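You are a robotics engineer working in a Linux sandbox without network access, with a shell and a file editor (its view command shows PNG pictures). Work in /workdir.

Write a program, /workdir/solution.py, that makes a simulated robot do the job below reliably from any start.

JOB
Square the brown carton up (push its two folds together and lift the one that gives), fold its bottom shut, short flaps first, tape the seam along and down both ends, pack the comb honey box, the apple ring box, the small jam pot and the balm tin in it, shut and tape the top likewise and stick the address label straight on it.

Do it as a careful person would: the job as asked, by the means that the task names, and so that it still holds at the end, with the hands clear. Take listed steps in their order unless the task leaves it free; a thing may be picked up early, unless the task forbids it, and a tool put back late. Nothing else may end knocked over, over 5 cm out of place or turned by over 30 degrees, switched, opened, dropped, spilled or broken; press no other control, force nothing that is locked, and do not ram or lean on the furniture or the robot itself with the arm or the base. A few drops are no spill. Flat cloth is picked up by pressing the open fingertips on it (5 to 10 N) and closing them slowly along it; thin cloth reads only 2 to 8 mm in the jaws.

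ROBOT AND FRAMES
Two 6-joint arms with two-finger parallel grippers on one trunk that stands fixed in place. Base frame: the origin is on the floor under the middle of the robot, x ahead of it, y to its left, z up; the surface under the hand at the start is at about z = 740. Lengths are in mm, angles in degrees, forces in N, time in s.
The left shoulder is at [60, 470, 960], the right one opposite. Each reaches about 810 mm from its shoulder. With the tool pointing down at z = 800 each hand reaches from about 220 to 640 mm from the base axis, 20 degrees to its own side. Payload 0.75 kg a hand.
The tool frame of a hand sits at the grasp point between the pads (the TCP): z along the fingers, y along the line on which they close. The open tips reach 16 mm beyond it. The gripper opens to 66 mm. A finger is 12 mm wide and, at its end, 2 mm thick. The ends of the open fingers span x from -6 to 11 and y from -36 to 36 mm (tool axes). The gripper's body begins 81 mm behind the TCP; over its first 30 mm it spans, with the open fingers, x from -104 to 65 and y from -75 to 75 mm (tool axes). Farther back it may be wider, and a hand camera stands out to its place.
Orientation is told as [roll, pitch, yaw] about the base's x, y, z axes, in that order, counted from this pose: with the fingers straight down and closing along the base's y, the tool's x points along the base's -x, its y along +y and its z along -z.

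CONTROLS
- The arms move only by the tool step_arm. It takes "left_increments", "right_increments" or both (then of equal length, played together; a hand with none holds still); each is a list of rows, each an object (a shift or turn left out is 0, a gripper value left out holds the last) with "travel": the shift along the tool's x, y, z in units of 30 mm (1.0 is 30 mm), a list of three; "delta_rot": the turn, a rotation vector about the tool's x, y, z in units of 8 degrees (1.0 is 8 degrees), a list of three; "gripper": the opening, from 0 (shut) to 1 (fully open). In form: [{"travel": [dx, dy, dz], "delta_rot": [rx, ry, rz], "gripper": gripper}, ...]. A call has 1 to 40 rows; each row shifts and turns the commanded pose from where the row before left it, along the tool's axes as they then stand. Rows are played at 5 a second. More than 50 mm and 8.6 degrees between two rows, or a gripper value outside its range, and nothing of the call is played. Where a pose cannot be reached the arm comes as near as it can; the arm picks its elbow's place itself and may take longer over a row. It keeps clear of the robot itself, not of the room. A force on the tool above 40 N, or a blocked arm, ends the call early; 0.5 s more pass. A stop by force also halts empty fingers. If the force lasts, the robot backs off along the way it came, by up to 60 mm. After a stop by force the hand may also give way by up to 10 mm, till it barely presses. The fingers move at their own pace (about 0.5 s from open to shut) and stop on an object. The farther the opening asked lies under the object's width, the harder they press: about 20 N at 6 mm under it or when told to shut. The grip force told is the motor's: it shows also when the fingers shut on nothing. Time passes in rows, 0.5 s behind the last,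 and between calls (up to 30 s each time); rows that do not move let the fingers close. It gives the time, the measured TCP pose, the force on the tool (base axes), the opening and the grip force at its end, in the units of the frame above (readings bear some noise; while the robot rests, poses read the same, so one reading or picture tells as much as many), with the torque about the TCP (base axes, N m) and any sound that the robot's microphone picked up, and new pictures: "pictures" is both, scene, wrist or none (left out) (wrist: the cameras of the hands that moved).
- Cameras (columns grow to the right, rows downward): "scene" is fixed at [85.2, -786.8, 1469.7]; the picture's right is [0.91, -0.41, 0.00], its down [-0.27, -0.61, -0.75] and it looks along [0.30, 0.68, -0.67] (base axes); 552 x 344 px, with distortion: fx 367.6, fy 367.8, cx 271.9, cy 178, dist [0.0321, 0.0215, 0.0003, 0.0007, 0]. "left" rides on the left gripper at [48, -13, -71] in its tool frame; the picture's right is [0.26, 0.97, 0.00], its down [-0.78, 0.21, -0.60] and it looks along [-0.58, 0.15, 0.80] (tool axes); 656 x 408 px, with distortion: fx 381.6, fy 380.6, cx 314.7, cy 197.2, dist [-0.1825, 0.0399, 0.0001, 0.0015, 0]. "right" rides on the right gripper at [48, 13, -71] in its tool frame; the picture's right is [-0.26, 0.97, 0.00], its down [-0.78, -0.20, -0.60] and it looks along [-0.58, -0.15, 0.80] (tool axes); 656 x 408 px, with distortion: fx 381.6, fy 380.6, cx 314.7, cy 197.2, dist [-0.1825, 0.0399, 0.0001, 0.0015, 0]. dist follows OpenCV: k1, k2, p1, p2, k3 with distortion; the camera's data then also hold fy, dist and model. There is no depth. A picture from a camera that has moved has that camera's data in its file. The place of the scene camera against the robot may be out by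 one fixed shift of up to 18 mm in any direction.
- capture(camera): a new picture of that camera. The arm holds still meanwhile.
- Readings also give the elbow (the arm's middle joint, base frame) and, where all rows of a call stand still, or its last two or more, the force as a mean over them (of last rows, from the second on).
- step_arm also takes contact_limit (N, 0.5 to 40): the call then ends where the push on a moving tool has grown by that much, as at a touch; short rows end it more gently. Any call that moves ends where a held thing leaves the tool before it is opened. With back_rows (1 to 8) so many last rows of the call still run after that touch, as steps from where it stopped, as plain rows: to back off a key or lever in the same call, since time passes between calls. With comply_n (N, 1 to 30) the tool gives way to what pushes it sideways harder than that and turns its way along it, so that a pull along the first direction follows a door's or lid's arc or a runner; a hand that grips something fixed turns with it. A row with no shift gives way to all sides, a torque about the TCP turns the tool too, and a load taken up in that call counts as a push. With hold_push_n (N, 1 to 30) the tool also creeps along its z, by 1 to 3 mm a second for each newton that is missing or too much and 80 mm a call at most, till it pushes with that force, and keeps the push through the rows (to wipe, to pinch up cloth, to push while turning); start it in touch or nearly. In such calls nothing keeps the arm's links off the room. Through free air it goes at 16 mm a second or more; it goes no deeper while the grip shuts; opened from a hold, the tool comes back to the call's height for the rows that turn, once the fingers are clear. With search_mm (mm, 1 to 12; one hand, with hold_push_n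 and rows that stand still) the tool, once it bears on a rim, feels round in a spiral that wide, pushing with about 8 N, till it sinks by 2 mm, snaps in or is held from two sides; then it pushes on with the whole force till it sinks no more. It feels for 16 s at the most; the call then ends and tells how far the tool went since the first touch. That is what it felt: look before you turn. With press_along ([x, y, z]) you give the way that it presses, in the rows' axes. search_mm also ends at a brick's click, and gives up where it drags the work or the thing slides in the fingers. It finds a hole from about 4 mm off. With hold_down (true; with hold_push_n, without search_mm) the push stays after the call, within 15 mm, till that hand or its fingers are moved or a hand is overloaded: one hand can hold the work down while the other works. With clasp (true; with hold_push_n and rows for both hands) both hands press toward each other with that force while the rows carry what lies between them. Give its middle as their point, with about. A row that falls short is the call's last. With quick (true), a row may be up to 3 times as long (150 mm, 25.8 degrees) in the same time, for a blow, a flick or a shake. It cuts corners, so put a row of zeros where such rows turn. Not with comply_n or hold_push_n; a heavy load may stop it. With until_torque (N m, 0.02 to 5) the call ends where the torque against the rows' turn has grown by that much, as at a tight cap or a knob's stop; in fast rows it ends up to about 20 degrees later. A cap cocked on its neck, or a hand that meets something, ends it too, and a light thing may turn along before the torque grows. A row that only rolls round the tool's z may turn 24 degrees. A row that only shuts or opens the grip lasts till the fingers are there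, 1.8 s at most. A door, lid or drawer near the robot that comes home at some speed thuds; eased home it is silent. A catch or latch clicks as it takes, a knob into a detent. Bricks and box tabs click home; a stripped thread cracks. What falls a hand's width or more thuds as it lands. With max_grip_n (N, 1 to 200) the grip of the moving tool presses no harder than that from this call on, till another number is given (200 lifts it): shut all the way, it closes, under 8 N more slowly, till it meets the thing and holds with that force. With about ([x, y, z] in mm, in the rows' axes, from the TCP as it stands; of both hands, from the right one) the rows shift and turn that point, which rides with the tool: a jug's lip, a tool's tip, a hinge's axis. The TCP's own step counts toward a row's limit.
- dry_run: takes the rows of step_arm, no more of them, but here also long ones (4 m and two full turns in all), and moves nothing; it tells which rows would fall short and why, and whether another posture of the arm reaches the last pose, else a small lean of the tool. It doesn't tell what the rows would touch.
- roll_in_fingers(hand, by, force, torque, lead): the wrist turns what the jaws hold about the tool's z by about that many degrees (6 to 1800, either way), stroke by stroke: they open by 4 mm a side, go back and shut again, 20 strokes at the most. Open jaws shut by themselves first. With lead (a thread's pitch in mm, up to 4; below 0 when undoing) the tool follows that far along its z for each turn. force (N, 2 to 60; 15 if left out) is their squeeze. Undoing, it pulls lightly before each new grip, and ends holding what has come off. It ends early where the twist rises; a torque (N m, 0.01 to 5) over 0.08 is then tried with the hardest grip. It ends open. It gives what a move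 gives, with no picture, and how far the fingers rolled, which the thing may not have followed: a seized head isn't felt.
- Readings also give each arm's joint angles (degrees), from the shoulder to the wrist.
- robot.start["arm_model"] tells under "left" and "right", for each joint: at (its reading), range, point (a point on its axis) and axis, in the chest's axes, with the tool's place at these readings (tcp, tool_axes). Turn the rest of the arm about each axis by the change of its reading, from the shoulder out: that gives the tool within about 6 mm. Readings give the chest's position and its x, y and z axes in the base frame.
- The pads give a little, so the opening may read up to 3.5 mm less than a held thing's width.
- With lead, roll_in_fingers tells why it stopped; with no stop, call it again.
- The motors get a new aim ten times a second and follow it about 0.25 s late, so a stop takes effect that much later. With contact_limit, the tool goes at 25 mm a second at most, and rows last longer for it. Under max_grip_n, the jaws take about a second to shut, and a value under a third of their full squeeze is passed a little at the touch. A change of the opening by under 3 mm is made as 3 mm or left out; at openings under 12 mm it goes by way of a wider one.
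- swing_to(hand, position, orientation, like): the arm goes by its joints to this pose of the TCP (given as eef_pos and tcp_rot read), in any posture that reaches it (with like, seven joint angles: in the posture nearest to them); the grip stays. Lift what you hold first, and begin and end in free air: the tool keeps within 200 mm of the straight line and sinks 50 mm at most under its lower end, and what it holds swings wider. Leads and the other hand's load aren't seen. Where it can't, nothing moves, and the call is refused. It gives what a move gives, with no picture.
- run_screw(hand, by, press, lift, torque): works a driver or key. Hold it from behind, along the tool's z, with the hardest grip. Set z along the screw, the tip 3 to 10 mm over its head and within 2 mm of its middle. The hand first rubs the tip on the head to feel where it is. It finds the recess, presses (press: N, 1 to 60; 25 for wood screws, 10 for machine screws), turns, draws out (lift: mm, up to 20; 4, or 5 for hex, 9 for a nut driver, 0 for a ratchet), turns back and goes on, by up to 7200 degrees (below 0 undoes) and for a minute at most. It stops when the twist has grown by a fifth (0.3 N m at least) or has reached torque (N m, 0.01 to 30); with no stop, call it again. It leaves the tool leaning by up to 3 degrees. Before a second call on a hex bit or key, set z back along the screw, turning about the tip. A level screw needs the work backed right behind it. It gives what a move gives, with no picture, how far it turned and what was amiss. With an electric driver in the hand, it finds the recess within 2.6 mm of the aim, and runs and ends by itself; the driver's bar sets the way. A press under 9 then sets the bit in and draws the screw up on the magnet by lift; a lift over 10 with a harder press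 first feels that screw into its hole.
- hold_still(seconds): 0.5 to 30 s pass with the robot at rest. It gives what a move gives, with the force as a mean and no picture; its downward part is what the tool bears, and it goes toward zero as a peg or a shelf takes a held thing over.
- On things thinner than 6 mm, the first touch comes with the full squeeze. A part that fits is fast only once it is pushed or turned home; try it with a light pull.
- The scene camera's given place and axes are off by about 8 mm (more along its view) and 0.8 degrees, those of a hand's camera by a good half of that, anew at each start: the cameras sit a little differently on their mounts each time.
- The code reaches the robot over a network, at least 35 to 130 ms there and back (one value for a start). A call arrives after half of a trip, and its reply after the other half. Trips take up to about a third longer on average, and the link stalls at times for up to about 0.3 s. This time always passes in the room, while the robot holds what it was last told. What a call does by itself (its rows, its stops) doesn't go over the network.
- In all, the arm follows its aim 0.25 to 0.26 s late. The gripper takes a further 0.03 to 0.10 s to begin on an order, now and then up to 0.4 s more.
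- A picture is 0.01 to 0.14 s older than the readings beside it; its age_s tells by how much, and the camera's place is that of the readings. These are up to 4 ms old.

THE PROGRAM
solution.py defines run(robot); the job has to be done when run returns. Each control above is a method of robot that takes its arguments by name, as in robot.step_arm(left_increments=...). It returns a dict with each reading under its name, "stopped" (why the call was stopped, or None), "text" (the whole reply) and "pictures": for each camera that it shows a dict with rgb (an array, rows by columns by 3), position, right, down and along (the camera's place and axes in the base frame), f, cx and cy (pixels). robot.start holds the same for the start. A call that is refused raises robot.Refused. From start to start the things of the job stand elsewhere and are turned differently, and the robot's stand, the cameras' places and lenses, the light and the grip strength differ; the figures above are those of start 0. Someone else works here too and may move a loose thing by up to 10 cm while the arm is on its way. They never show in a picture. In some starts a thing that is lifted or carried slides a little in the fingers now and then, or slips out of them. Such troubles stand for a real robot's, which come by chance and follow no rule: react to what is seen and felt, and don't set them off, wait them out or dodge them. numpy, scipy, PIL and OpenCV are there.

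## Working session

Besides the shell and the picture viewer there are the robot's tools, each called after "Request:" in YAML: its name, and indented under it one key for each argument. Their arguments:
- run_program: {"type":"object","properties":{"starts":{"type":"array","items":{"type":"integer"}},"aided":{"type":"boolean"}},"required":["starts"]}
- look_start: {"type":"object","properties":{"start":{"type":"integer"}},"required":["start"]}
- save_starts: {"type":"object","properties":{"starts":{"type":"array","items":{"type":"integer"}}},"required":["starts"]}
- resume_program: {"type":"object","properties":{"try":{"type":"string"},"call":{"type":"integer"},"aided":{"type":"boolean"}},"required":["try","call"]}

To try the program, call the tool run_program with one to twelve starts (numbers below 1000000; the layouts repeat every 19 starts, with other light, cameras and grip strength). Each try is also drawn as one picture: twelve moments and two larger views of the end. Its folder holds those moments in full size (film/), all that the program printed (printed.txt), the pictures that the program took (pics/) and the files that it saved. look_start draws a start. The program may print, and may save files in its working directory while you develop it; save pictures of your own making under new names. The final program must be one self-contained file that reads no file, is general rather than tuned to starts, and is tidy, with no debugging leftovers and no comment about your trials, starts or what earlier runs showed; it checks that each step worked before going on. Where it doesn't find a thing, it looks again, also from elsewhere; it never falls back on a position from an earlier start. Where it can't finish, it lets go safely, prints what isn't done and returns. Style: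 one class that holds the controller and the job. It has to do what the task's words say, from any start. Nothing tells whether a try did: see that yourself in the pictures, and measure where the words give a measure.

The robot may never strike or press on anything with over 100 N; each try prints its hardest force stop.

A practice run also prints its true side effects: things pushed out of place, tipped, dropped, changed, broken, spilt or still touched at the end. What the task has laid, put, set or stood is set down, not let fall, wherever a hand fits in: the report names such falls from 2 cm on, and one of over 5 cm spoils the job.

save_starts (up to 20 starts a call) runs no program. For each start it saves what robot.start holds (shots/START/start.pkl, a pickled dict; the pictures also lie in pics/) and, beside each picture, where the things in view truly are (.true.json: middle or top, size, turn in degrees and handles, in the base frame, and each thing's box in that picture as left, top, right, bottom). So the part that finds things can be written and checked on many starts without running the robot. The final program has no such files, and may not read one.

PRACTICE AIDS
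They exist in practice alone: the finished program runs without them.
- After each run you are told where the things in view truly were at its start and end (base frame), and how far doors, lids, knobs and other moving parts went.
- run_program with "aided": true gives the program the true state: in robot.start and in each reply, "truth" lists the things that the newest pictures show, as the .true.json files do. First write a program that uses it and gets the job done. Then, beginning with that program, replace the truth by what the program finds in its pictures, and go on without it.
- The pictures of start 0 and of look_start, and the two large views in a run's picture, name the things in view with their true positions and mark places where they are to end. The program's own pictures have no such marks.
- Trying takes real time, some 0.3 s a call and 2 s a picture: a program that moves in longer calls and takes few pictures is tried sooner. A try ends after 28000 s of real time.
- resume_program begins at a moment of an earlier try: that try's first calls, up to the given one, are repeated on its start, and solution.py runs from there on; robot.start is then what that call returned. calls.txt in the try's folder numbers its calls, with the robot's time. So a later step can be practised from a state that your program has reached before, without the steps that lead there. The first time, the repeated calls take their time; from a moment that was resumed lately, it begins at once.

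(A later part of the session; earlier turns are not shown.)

View /workdir/v/m.png

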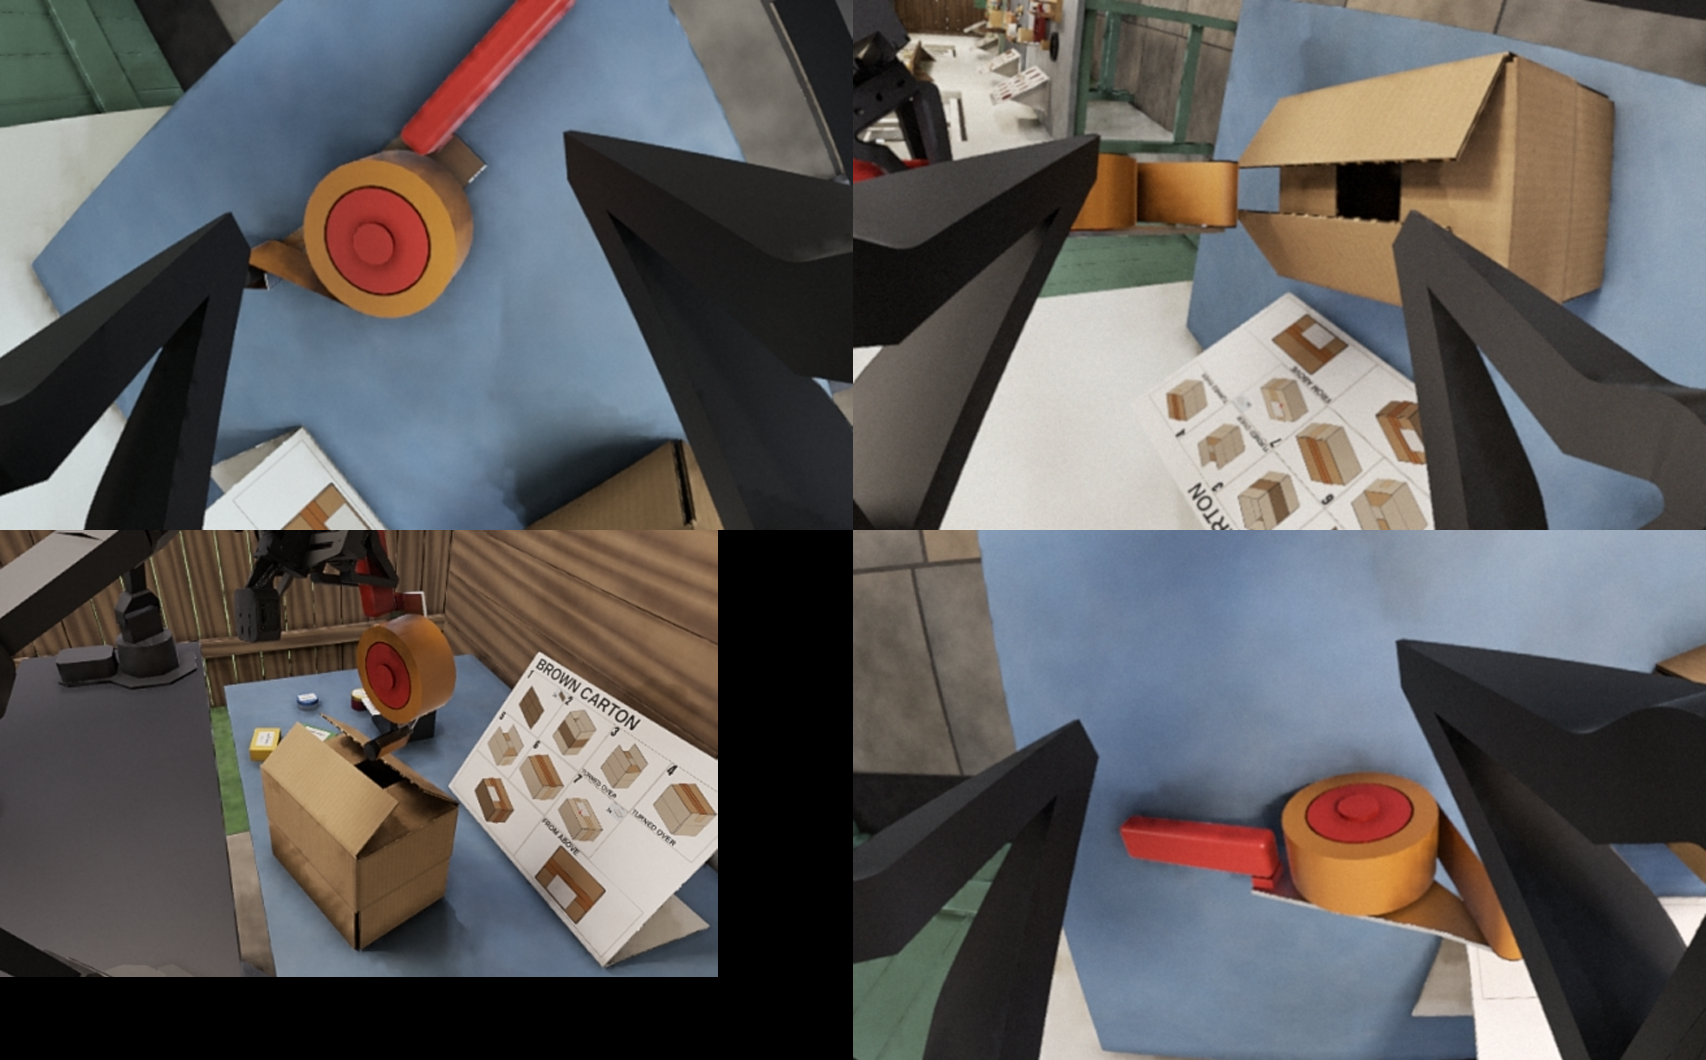

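```bash
cd /workdir; ls; wc -l src/*.py; cat src/a_head.py
```

```text
dev
pics
runs
shots
solution.py
src
src_072
start0
v
   213 src/a_head.py
   192 src/b_motion.py
    94 src/c_camera.py
   200 src/d_fit.py
   172 src/e_room.py
   233 src/e_survey.py
    93 src/f_open.py
   119 src/g_stand.py
    71 src/h_flaps.py
   293 src/i_tape.py
    67 src/j_turn.py
   181 src/k_pack.py
    63 src/l_label.py
    69 src/m_job.py
     4 src/z_tail.py
  2064 total
"""Square a carton up, tape its bottom, pack it, tape its top and label it.

Lengths are in mm and angles in degrees. Poses are true poses in the base frame: the errors of the joint
readings and of the camera mounts are measured on the flat carton first and taken out from then on.
"""
import copy
import itertools
import re
from types import SimpleNamespace

import cv2
import numpy as np
from scipy.spatial.transform import Rotation

HANDS = ('left', 'right')
X, Y, Z = np.eye(3)
TABLE, OPEN, STAND_EDGE = 740., 66., 172.
WORK_PLACE, WORK_YAW = (375., -203.), -69.
LYING_PLACES, LYING_YAW = ((405., -213.), (405., -240.), (380., -250.), (425., -240.)), -80.
LENGTH, WIDTH, FLAP, CARD = 240., 170., 85., 4.
SPRUNG, SHUT = (52, 88, 52, 88), (90, 90, 90, 90)
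LEFT_SKEWS, RIGHT_SKEWS = (-12, -17, -7, -22, -27, 7, 12, 17, 22), (0, 6, -6, 12, -12, 18, -18)
OPENING_STYLES = ((0, 15, -15, 30, -30), (0, 20, -20, 35, -35)) * 2
JOINT_RANGE = np.array([[-175, 175], [-104, 70], [2, 178], [-175, 175], [-105, 126], [-175, 175]])
SURVEY = {
    'left': [(39, 21, 55, 11, 113, 28), (40, 10, 89, 18, 94, 23), (23, 47, 66, 79, 89, 50), (35, -7, 129, 95, 52, 33),
             (71, 18, 94, -15, 22, 146), (69, 22, 78, -18, 66, -21), (48, 15, 94, 5, 30, -105), (29, 33, 78, 45, 59, -151),
             (43, 19, 68, 37, 85, 87), (23, 22, 63, 34, 79, 83), (9, 11, 77, 29, 82, 82), (16, -12, 104, 32, 88, 82)],
    'right': [(24, 7, 76, 13, 113, 12), (-5, 3, 92, -11, 105, -19), (-50, 8, 128, 55, 96, 49), (13, 24, 88, 33, 80, 124),
              (40, -3, 106, 2, 91, 9), (-2, 26, 86, 25, 103, -68), (27, 2, 111, 5, 55, -143), (-42, -12, 138, 32, 73, -136),
              (-46, -6, 97, 22, 108, 44), (-38, 22, 60, 26, 112, 44), (-10, 18, 66, 27, 113, 41), (16, 31, 39, 16, 107, 32)]}
REST = {'left': (45, -5, 90, 0, 80, 0), 'right': (20, -12, 92, 0, 85, 0)}
JOINT_WEIGHT = np.array([1, 1, .8, .4, .5, .25])
GRIPPER_BALLS = [(0, -54, -94, 25), (0, 54, -94, 25), (0, 0, -105, 34), (40, 0, -95, 28), (-80, 0, -106, 29),
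                 (-42, 0, -118, 26), (0, 0, -150, 38), (0, 0, -200, 42)]
STAND = [((-300, 150), (-620, 620), (700, 805)), ((-160, -40), (-60, 60), (800, 1800)),
         ((15, 105), (425, 515), (800, 990)), ((15, 105), (-515, -425), (800, 990))]
TOOL_DOWN = np.diag([-1., 1., -1.])
TOOL_IN_WRIST = np.array([[0, 0, 1.], [0, 1, 0], [-1, 0, 0]])
GOODS = {'comb honey box': (85, 56, 30), 'apple ring box': (88, 52, 36), 'small jam pot': (48, 48, 39), 'balm tin': (54, 54, 26)}
LABEL, LABEL_TOP = (114., 76.), 815.
COLOURS = {
    'pale': lambda tone: ramp(np.abs(tone.warm + .01), .11, .06) * ramp(np.abs(tone.green), .06, .03) * ramp(tone.light, 115, 155),
    'white': lambda tone: COLOURS['pale'](tone) * ramp(tone.light, 140, 180),
    'grey': lambda tone: ramp(np.abs(tone.warm + .04), .13, .08) * ramp(tone.light, 165, 130),
    'tinted': lambda tone: 1 - COLOURS['white'](tone),
    'yellow': lambda tone: ramp(tone.warm, .04, .12) * ramp(tone.green, .02, .045),
    'green': lambda tone: ramp(tone.green, .04, .09) * ramp(tone.warm, .2, .12),
    'blue': lambda tone: ramp(tone.warm, -.16, -.24),
    'red': lambda tone: ramp(tone.green, -.06, -.14),
    'orange': lambda tone: ramp(tone.warm, .3, .4) * ramp(tone.green, -.1, -.05),
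    'table': lambda tone: ramp(tone.warm, -.04, -.09) * ramp(tone.warm, -.28, -.22) * ramp(np.abs(tone.green), .06, .03)}
NEAR_AREA, FAR_AREA = ((480, -200), (300, 680)), ((660, -200), (180, 400))
PATTERNS = {
    'comb honey box': ([(30, 'pale', (0, 0, 26, 17), None), (30, 'yellow', (0, 0, 42.5, 28), (0, 0, 27, 18)),
                        (30, 'table', (0, 0, 58, 44), (0, 0, 43, 29))], (0, 180), NEAR_AREA),
    'apple ring box': ([(36, 'pale', (0, 0, 29, 17), None), (36, 'green', (0, 0, 44, 26), (0, 0, 30, 18)),
                        (36, 'table', (0, 0, 60, 42), (0, 0, 45, 27))], (0, 180), NEAR_AREA),
    'small jam pot': ([(39, 'pale', (0, 0, 19, 12), None), (39, 'yellow', (0, 0, 24, 24, 24), (0, 0, 19, 13)),
                       (39, 'table', (0, 0, 40, 40, 40), (0, 0, 25, 25, 25))], (0, 180), NEAR_AREA),
    'balm tin': ([(26, 'pale', (0, 0, 20, 13), None), (26, 'blue', (0, 0, 27, 27, 27), (0, 0, 21, 14)),
                  (26, 'table', (0, 0, 43, 43, 43), (0, 0, 28, 28, 28))], (0, 180), NEAR_AREA),
    'tape gun': ([(58, 'red', (37, 10, 37, 37, 37), None), (54, 'orange', (37, 10, 55, 55, 55), (37, 10, 39, 39, 39)),
                  (44, 'red', (-92, -17, 61, 13), None), (40, 'table', (-102, -17, 66, 30), (-92, -17, 62, 14))], (-180, 180), NEAR_AREA),
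    'gun handle': ([(36, 'red', (-92, -17, 61, 13), None), (36, 'table', (-112, -17, 62, 36), (-92, -17, 66, 18))], (-180, 180), NEAR_AREA),
    'label feeder': ([(75, 'white', (0, 0, 57, 38), None), (75, 'grey', (26, 0, 52, 56), (0, 0, 58, 39)),
                      (75, 'tinted', (0, 0, 65, 46), (0, 0, 57, 38))], (-88, 90), NEAR_AREA),
    'leaflet': ([(12, 'white', (16, 0, 16, 205), None), (12, 'table', (-16, 0, 16, 205), None),
                 (12, 'table', (5, 0, 20, 245), (5, 0, 21, 213))], (-56, 60), FAR_AREA)}
ROLLER, PRESS_SWAY = np.array([141.5, -50.5, 0]), -8.
GUN_BALLS = [(38, 33, 0, 38), (14, 12, 0, 38), (62, 12, 0, 38), (38, -18, 0, 38), (92, -22, 0, 35), (120, -38, 0, 32), (141, -50, 0, 28),
             (-70, -17, 0, 20), (-105, -17, 0, 20), (-140, -17, 0, 20)]
GUN_HANGING, TURNING_PLACE = [(0, 0, 70, 30), (0, 0, 165, 70), (0, 0, 230, 65)], (400., -610.)
GUN_TAPE = [np.array([(x + radius * np.cos(angle), y + radius * np.sin(angle), z) for x, y, radius in discs
                      for angle in np.arange(16) * np.pi / 8 for z in (-24, 24)])
            for discs in ([(38, 10, 53.5)], [(86, 28, 1), (141.5, -50.5, 12.5)])]
GUN_GRIP = np.array([-51.5, -17, -5]), TOOL_DOWN @ Rotation.from_euler('y', -36, degrees=True).as_matrix()


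def vec(*values):
    return np.array(values, float)


def unit(v):
    return np.asarray(v, float) / np.linalg.norm(v)


def cos(degrees):
    return np.cos(np.radians(degrees))


def sin(degrees):
    return np.sin(np.radians(degrees))


def turn(axis, degrees):
    """Rotation matrix about a unit axis."""
    return cv2.Rodrigues(np.asarray(axis, float) * np.radians(degrees))[0]


def turn_vector(rotation):
    return np.degrees(Rotation.from_matrix(rotation).as_rotvec())


def frame(z, x=None, y=None):
    """Axes with the given z and an x or y as near to the given one as can be."""
    z = unit(z)
    y = unit(np.cross(z, np.cross(y, z) if x is None else x))
    return np.column_stack([np.cross(y, z), y, z])


def wrap(degrees, period=360.):
    return (degrees + period / 2) % period - period / 2


def shoulder(hand):
    return vec(60, 470 if hand == 'left' else -470, 960)


def elbow(hand, q):
    return shoulder(hand) + turn(Z, q[0] * (-1 if hand == 'left' else 1)) @ turn(Y, q[1]) @ vec(59.5, 0, 300)


def forward(hand, q):
    """Tool position and axes for six joint angles."""
    side = -1 if hand == 'left' else 1
    lower = turn(Z, side * q[0]) @ turn(Y, q[1] + q[2] - 90)
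    wrist = lower @ turn(X, side * q[3]) @ turn(Y, q[4]) @ turn(X, side * q[5])
    return elbow(hand, q) + 300 * lower[:, 0] + 200 * wrist[:, 0], wrist @ TOOL_IN_WRIST


def inverse(hand, position, axes, like=None):
    """Joint angles for a tool pose, in the posture nearest to like; None beyond reach."""
    side = -1 if hand == 'left' else 1
    wrist = position - 200 * axes[:, 2] - shoulder(hand)
    out, span, upper = np.hypot(*wrist[:2]), np.linalg.norm(wrist), np.hypot(59.5, 300)
    if not 50 < span < upper + 299:
        return None
    heading = np.degrees(np.arctan2(wrist[1], wrist[0]))
    lean = np.arctan2(out, wrist[2]) - np.arccos((upper ** 2 + span ** 2 - 300 ** 2) / (2 * upper * span))
    dip = np.degrees(np.arctan2(upper * np.cos(lean) - wrist[2], out - upper * np.sin(lean)))
    lift = np.degrees(lean - np.arctan2(59.5, 300))
    m = (turn(Z, heading) @ turn(Y, dip)).T @ axes @ TOOL_IN_WRIST.T
    roll, bend, spin = np.degrees([np.arctan2(m[1, 0], -m[2, 0]), np.arccos(np.clip(m[0, 0], -1, 1)),
                                   np.arctan2(m[0, 1], m[0, 2])])
    arm = side * heading, lift, dip + 90 - lift
    postures = [vec(*arm, side * roll, bend, side * spin),
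                vec(*arm, wrap(side * roll + 180), -bend, wrap(side * spin + 180))]
    return postures[0] if like is None else min(postures, key=lambda q: np.abs(q - like).sum())


def joint_margin(q):
    return -np.inf if q is None else np.minimum(q - JOINT_RANGE[:, 0], JOINT_RANGE[:, 1] - q).min()


def ramp(value, none, full):
    """From 0 to 1 as the value goes from none to full."""
    return np.clip((value - none) / (full - none), 0, 1)


def beyond(points, x, y, half_length, half_width, rounding=0.):
    """How far points lie outside a flat box with round corners; below zero inside it."""
    over = np.abs(points - (x, y)) - (half_length - rounding, half_width - rounding)
    return np.linalg.norm(np.maximum(over, 0), axis=-1) + np.minimum(over.max(axis=-1), 0) - rounding


def block(xs, ys, zs):
    """The corners of a box."""
    return np.array([(x, y, z) for x in xs for y in ys for z in zs], float)


def blend(first, second, share):
    """Axes that lie part of the way between two others."""
    return first @ turn(turn_vector(first.T @ second), share)


def pointing(heading, pitch, roll=0.):
    """Tool axes that point along a heading and dip by pitch; without roll the jaws lie level and the camera hangs below."""
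    return turn(Z, heading) @ turn(Y, pitch) @ TOOL_IN_WRIST @ turn(Z, roll)


def ski(point, normal, heading, opening, overlap):
    """The pose that lays the fingers' flat side on a point, facing against normal, with the ends overlap past it."""
    along = turn(Z, heading) @ X
    axes = frame(along - Z * (along @ normal) / normal[2], x=-normal) @ turn(Y, 11.5)
    return tip(point, axes, opening, (8 + .2 * overlap, 0, 17 - overlap))


def tip(point, axes, opening=None, at=(3, 0, 17)):
    """The pose that puts a spot of the tool, by default the fingers' ends, at a point."""
    return point - axes @ vec(*at), axes, opening


class CartonJob:
    """The controller of both arms and the job that they do."""

    def __init__(self, robot):
        self.robot = robot
        self.reading = dict(robot.start)
        self.offset = {hand: np.zeros(6) for hand in HANDS}
        self.mount_error = {name: np.zeros(6) for name in HANDS + ('scene',)}
        self.balance = {name: np.ones(3) for name in self.mount_error}
        self.stand = self.boxes([block(*part) for part in STAND])
        self.load = {hand: [] for hand in HANDS}
        self.sounds = []
        self.mount, self.things, self.places = {}, {}, {}
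        self.carton = self.table = self.gun_home = self.label_grip = self.in_hand = self.style = self.rehearsal = None
        self.aim, self.goal, self.drift, self.trim = {}, {}, {}, {}
        for hand in HANDS:
            self.restart_aim(hand)
            position, axes = self.read_pose(hand)
            picture = robot.start['pictures'][hand]
            self.mount[hand] = axes.T @ (picture['position'] - position), axes.T @ self.picture_axes(picture)
```

```bash
cd /workdir; cat src/i_tape.py
```

```text
    # ---------------------------------------------------------------- taping

    def gun_grasp(self, place, up, opening, axes=GUN_GRIP[1]):
        """The pose that takes the lying gun by its handle; by default so slanted that the gun's weight rests the handle on the hand."""
        return vec(*place[:2], TABLE + 29 + up) + turn(Z, place[2]) @ GUN_GRIP[0], turn(Z, place[2]) @ axes, opening

    def gun_room(self, place):
        """How well a place suits the gun between the seams: clear of the carton's work place, and easy to take it from."""
        own = self.things.pop('tape gun')
        corners = np.column_stack([np.vstack(self.solids('tape gun', place)), np.zeros(24)])
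        room = min(self.leeway(right=[self.gun_grasp(place, up, 50) for up in (110, 50, -5)]), self.gap(corners, self.obstacles()) - 10,
                   (-560 - place[1]) / 2, self.on_table(place) - 70)
        self.things['tape gun'] = own
        return room

    def grip_gun(self, axes):
        """True if the right hand has closed on the gun's handle."""
        self.travel('right', *self.gun_grasp(self.places['tape gun'], 90, 50, axes))
        if not self.still_there('tape gun', 'right'):
            return False
        place = self.places['tape gun']
        self.move(right=self.gun_grasp(place, 50, 50, axes), rest=1)
        self.settle('right')
        self.move(right=self.gun_grasp(place, 0, 50, axes), speed=60)
        self.grip('right', 0)
        if not 17 < self.opening('right') < 28:
            self.release_gun(place, axes)
            return False
        self.gun_home = place if self.gun_home is None else self.gun_home
        return True

    def release_gun(self, place, axes):
        self.move(right=self.gun_grasp(place, 0, 30, axes), speed=10)
        self.grip('right', 50)
        self.move(right=self.gun_grasp(place, 90, 50, axes), speed=80)
        self.note('tape gun', place)

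    def slide_gun(self, place):
        """Slide the gun over the table to a place. True once it lies there."""
        if np.abs(self.places['tape gun'] - place).max() > 12 and self.grip_gun(TOOL_DOWN):
            self.move(right=self.gun_grasp(place, 1, 0, TOOL_DOWN), speed=45, spin=10, rest=1)
            self.release_gun(place, TOOL_DOWN)
            self.search('tape gun')
        return np.abs(self.places['tape gun'] - place).max() <= 12

    def gun_place(self):
        """A near place that suits the gun and, while the carton is flat, is out of the way of the hand that opens it."""
        hand = np.array([(*(self.carton.middle + out * self.carton.axes[:, 0] + up * Z), 30) for out, up in ((235, 30), (285, 70), (335, 85))])

        def rating(place):
            in_the_way = np.clip(12 - self.gap(hand, self.boxes(self.solids('tape gun', place))), 0, 30) / 3 * (self.carton.square < 10)
            room = self.gun_room(place)
            return min(room, 16, 5 * room - 24) - in_the_way - np.linalg.norm(place - self.places['tape gun']) / 50

        return max((vec(*place) for place in itertools.product(range(380, 481, 25), range(-610, -686, -25), (5, 15))), key=rating)

    def lay_gun_ready(self):
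        """True once the gun lies where it suits."""
        if self.gun_room(self.places['tape gun']) < 7:
            self.slide_gun(self.gun_place())
        return self.gun_room(self.places['tape gun']) > 3

    def turn_gun_over(self, slant, flip, yaw):
        """Take the fallen gun by its handle's end. Tip it off its edge; or else let it hang and lay it down on its other face."""
        fallen, laid = self.places['tape gun'], vec(*TURNING_PLACE, yaw)

        def at(place, ahead, up, slant, opening=0, roll=0):
            axes = turn(Z, place[2]) @ turn(X, roll) @ turn(Y, -slant) @ TOOL_DOWN @ turn(Z, flip + 180 * (place is laid))
            return vec(*place[:2], TABLE + 22 + up) + turn(Z, place[2]) @ vec(ahead - 130, -17, 0), axes, opening

        self.travel('right', *at(fallen, 0, 170, slant, OPEN))
        self.things.pop('tape gun')
        self.move(right=at(fallen, 0, 45, slant, OPEN), rest=1)
        self.settle('right')
        self.move(right=at(fallen, 0, 0, slant, OPEN), speed=60)
        self.grip('right', 0)
        if not self.rehearsal and not 17 < self.opening('right') < 25:
            tipped = max((at(fallen, 0, 25, slant, 0, roll) for roll in (40, -40)), key=lambda pose: self.leeway(right=pose))
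            self.move(right=tipped, speed=40, spin=20)
            self.grip('right', OPEN)
            self.shift('right', 80 * Z - 60 * tipped[1][:, 2], speed=60)
            return
        hanging, over = at(fallen, 60, 330, 0), at(laid, 275, 330, 0)
        self.move(right=[at(fallen, 20, 150, slant), ((hanging[0] + over[0]) / 2, hanging[1])], speed=80)
        self.load['right'] = GUN_HANGING
        self.travel('right', *over)
        self.load['right'] = []
        self.move(right=[at(laid, 275, 290, 30)] + [at(laid, 275 * cos(rise), 255 * sin(rise), 30) for rise in range(80, -1, -20)], speed=60, rest=1)
        self.grip('right', OPEN)
        self.move(right=at(laid, 0, 110, 30, OPEN), speed=80)
        self.places['tape gun'] = laid

    def recover_gun(self):
        """Find the gun after a fall. True if it lies hub side up; otherwise it is turned over."""
        shots = self.search('tape gun', look='gun handle')
        score, place = self.sight('tape gun', shots, self.places['tape gun'])
        if score > .65:
            self.note('tape gun', place)
        else:
            self.perform(self.turn_gun_over, (20, 0, 35, -20), (0, 180), (80, 60, 100, 40))
        return score > .65

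    def take_gun(self):
        """True if the right hand has lifted the gun."""
        self.search('tape gun')
        if self.gun_room(self.places['tape gun']) < 1:
            self.lay_gun_ready()
        if not self.grip_gun(GUN_GRIP[1]):
            return False
        self.things.pop('tape gun')
        self.in_hand = GUN_GRIP
        self.load['right'] = [(*(vec(*ball[:3]) - GUN_GRIP[0]) @ GUN_GRIP[1], ball[3]) for ball in GUN_BALLS]
        self.move(right=self.gun_grasp(self.places['tape gun'], 110, 0), speed=80)
        return self.keeps('right', 'tape gun')

    def roller(self, along, up, lean, across=0):
        """The pose that holds the gun upright over the seam, with its handle leaning to the left and its roller at this spot."""
        axes, grip = turn(Y, -lean) @ frame(-Y, x=-Z), self.in_hand or GUN_GRIP
        return self.deck(vec(along, across, up) + axes @ (grip[0] - ROLLER), axes @ grip[1], 0)

    def tape_on_anything(self, shot):
        warm = self.tones(shot).warm
        return warm > .37, warm < .33, 200 * warm

    def fit_gun(self, shots):
        """How the hand holds the gun, going by the outline of its tape; None if that isn't seen."""
        position, axes = self.pose('right')

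        def grip(numbers):
            return self.in_hand[0] + numbers[:3], turn(numbers[3:], 1) @ self.in_hand[1]

        def build(numbers):
            return [position + (solid - grip(numbers)[0]) @ grip(numbers)[1] @ axes.T for solid in GUN_TAPE]

        numbers, agree, in_view = self.fit(shots, build, np.zeros(6), (5, 3, 5, 1.5, 3, 1.5), self.tape_on_anything, (36, 24, 14, 8, 5, 3), 5.)
        return grip(numbers) if agree > max(20, .3 * in_view) else None

    def aim_gun(self):
        """Hold the gun over the seam, and see both how the carton stands and how the gun hangs. True if that has worked."""
        if not self.in_hand and not self.take_gun():
            return False
        self.travel('right', *self.roller(60, 100, 15), rest=2)
        if not self.keeps('right', 'tape gun'):
            return False
        shots = []
        for elevation in (34, 20, 50):
            shots += self.view('left', self.deck(vec(40, 0, 80), Z)[0], self.carton_yaw() + 180, elevation, 380) + self.look('scene')
            grip = self.recognise(shots, .45, [self.with_flaps(*flaps) for flaps in (SPRUNG, SHUT)]) and self.fit_gun(shots)
            if grip:
                self.in_hand = grip
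                return True
        self.put_gun_down()
        self.locate(*HANDS)
        return False

    def put_gun_down(self):
        place = self.places['tape gun']
        self.park('left')
        self.travel('right', *self.gun_grasp(place, 90, 0))
        if self.keeps('right', 'tape gun'):
            self.move(right=self.gun_grasp(place, 25, 0), rest=1)
            self.settle('right')
            self.move(right=self.gun_grasp(place, -5, 0), speed=30)
            self.in_hand, self.load['right'] = None, []
            self.release_gun(place, GUN_GRIP[1])

    def hold_seam(self, skew):
        """Press both long flaps shut with the left hand, a finger on each."""
        def at(press):
            return self.deck(*tip(vec(-80, 0, 2 - press), pointing(skew, 30), 50, (8, 0, 17)))

        self.travel('left', *at(-80))
        self.move(at(-55))
        self.move(at(32), speed=45)
        self.note_carton(self.with_flaps(*SHUT))

    def roll(self, *spots, **options):
        """Take the roller through spots. Gives what is heard: a rip for each stretch of tape that runs off, a snap where it parts."""
        self.sounds = []
        self.move(right=[self.roller(*spot) for spot in spots], **options)
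        return self.sounds

    def start_tape(self, lean):
        """Roll the tape up the right wall and along the seam as far as the left hand. True if it is heard to run off.

        A weak grip lets the gun give way, so the roller is pressed deeper till the tape takes.
        """
        self.travel('right', *self.roller(165, 45, lean + 12))
        self.roll((152, -31, lean), rest=1)
        self.settle('right')
        for give in (0, 8, 16):
            if 'rip' in self.roll((110 - give, -31, lean), (112 - give, -6, lean), (110 - give, -33, lean), speed=30):
                break
        self.roll((113 - give, -6, lean), speed=30)
        heard = self.roll((140, -2, lean + 1), (138, 18, lean + 4), (124, 26, lean + 5), (110, 22, lean + 5),
                          (110, 2, lean + 3, PRESS_SWAY), (0, 2, 15, PRESS_SWAY), speed=40)
        self.shift('left', 60 * Z)
        if self.rehearsal or len(heard) > 1 and 'snap' not in heard:
            return True
        self.roll((10, 60, 15), (60, 150, 15), speed=60)
        self.shift('left', 60 * Z)
        self.note_carton(self.with_flaps(*SPRUNG))
        return False

    def holds(self):
        """The roomiest poses in which the left hand can press on the far long flap while the gun goes by.

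        The jaws stay about level, since a fingertip that lies on its side digs into the card.
        """
        poses = [self.deck(*tip(vec(along, 68, 2), pointing(heading, pitch, flip + roll), 0, (3 + 5 * cos(flip), 0, 17))) for along in (-70, -45, -20, 5)
                 for heading in range(-70, 1, 10) for pitch in (20, 28, 36, 45) for flip in (0, 180) for roll in (0, -25, 25)]
        guns = [self.roller(*spot) for spot in ((-60, 2, 18), (-112, 4, 28), (-142, 18, 38), (-148, -28, 42), (-113, -31, 54))]
        return sorted(poses, key=lambda pose: -self.leeway([(pose[0] + up * Z, *pose[1:]) for up in (35, -24)], guns, ['carton']))[:10]

    def end_tape(self, hold, lean):
        """With the left hand pressing the carton down, roll on and down the left wall; then tilt the blade to the wall.

        Where the grip gives way the roller hangs low and presses hard enough only on its way down, so it starts from higher up.
        """
        self.travel('left', hold[0] + 35 * Z, *hold[1:])
        self.shift('left', -66 * Z, speed=40)
        self.roll((-60, 2, 18, PRESS_SWAY), (-126, 4, 29, PRESS_SWAY), (-132, 22, 35), (-144, 18, 38), (-149, -3, 41), speed=40)
        top = 6 if 'rip' in self.roll((-128, -3, lean - 4), (-113, 6, lean), speed=30) else 17
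        self.roll((-113, top, lean), (-113, top - 37, lean), speed=30)
        for tilt in (45, 40, 35):
            if self.roll((-113, top - 22, tilt), (-113, top - 40, tilt), speed=30, spin=15)[-1:] == ['snap']:
                break
        self.roll((-148, -28, 42), (-148, -5, 39), (-142, 30, 32), (-110, 110, 15), speed=60)
        self.roll((60, 130, 22))
        self.shift('left', 80 * Z - 25 * hold[1][:, 2], speed=50)

    def tape_signs(self, shots):
        """How much more orange, or in glare more pink, than the card beside it each stretch of the tape looks at best; nan if unseen."""
        stretches = [(vec(along, 0, 2), Z) for along in range(-110, 111, 20)]
        stretches += [(vec(124 * side, 0, up), side * X) for side in (-1, 1) for up in (-10, -27)]
        signs = np.full(len(stretches), np.nan)
        for shot, (index, (spot, normal)) in itertools.product(shots, enumerate(stretches)):
            points = np.array([[self.deck(spot + side * across * Y, normal)[0] for across in (7, 10, 13, 36, 39, 42)] for side in (-1, 1)])
            pixels = self.project(shot, points)
            if unit(shot.eye - points[0, 0]) @ self.deck(spot, normal)[1] > .4 and self.sample(shot.seen, pixels).min() > .99:
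                tone = self.tones(shot, pixels)
                signs[index] = np.fmax(signs[index], max(hue[:, :3].mean() - hue[:, 3:].mean() for hue in (tone.warm, -4 * tone.green)))
        return signs

    def shove(self, heading, pitch):
        """Push the carton a little to the right by its left wall."""
        def at(out):
            return self.deck(*tip(vec(-124 - out, 0, -75), pointing(heading, pitch), 0))

        self.travel('left', *at(25))
        self.move([at(-26), at(25)], speed=30)
        self.note_carton(self.changed(middle=self.carton.middle + 22 * self.carton.axes[:, 0]))

    def bring_ends_in_reach(self):
        """Move the carton if folding has left it where the gun can't get round one of its ends."""
        if self.carton_yaw() > WORK_YAW + 5:
            self.turn_carton_to(WORK_YAW)
        stretched = inverse('right', *self.roller(-144, 18, 38)[:2])
        if stretched is None or stretched[2] < 36:
            self.perform(self.shove, (0, -20, 20), (30, 45, 60, 75))
            self.locate(*HANDS)

    def run_tape(self):
        """True if the gun has laid its tape from end to end."""
        self.insist(self.aim_gun)
        self.perform(self.hold_seam, LEFT_SKEWS)
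        if not self.perform(self.start_tape, (12, 16, 8, 4)):
            return False
        self.perform(self.end_tape, self.holds(), (54, 51, 48, 45))
        self.put_gun_down()
        return True

    def bare_stretches(self):
        """Look at the seam and at both end walls. Gives, for each stretch that should be taped, whether it is seen to be bare."""
        shots = self.locate(*HANDS, or_else=[self.with_flaps(*SPRUNG)])
        for hand, side in zip(HANDS, (-1, 1)):
            shots += self.view(hand, self.deck(vec(124 * side, 0, -20), Z)[0], self.carton_yaw() + 90 - 90 * side, 25, 300)
        return (self.tape_signs(shots) < .035) | (self.carton.flaps[0].min() < 75)

    def close_end(self):
        """Shut the upper end of the standing carton and tape it."""
        self.insist(self.fold_flaps)
        bare = True
        for _ in range(3):
            self.bring_ends_in_reach()
            self.insist(self.run_tape)
            bare = bare & self.bare_stretches()
            if not bare.any():
                return
        if bare[:-4].any():
            raise RuntimeError('the tape does not stick')
        print('The tape may not reach down both ends.')
```

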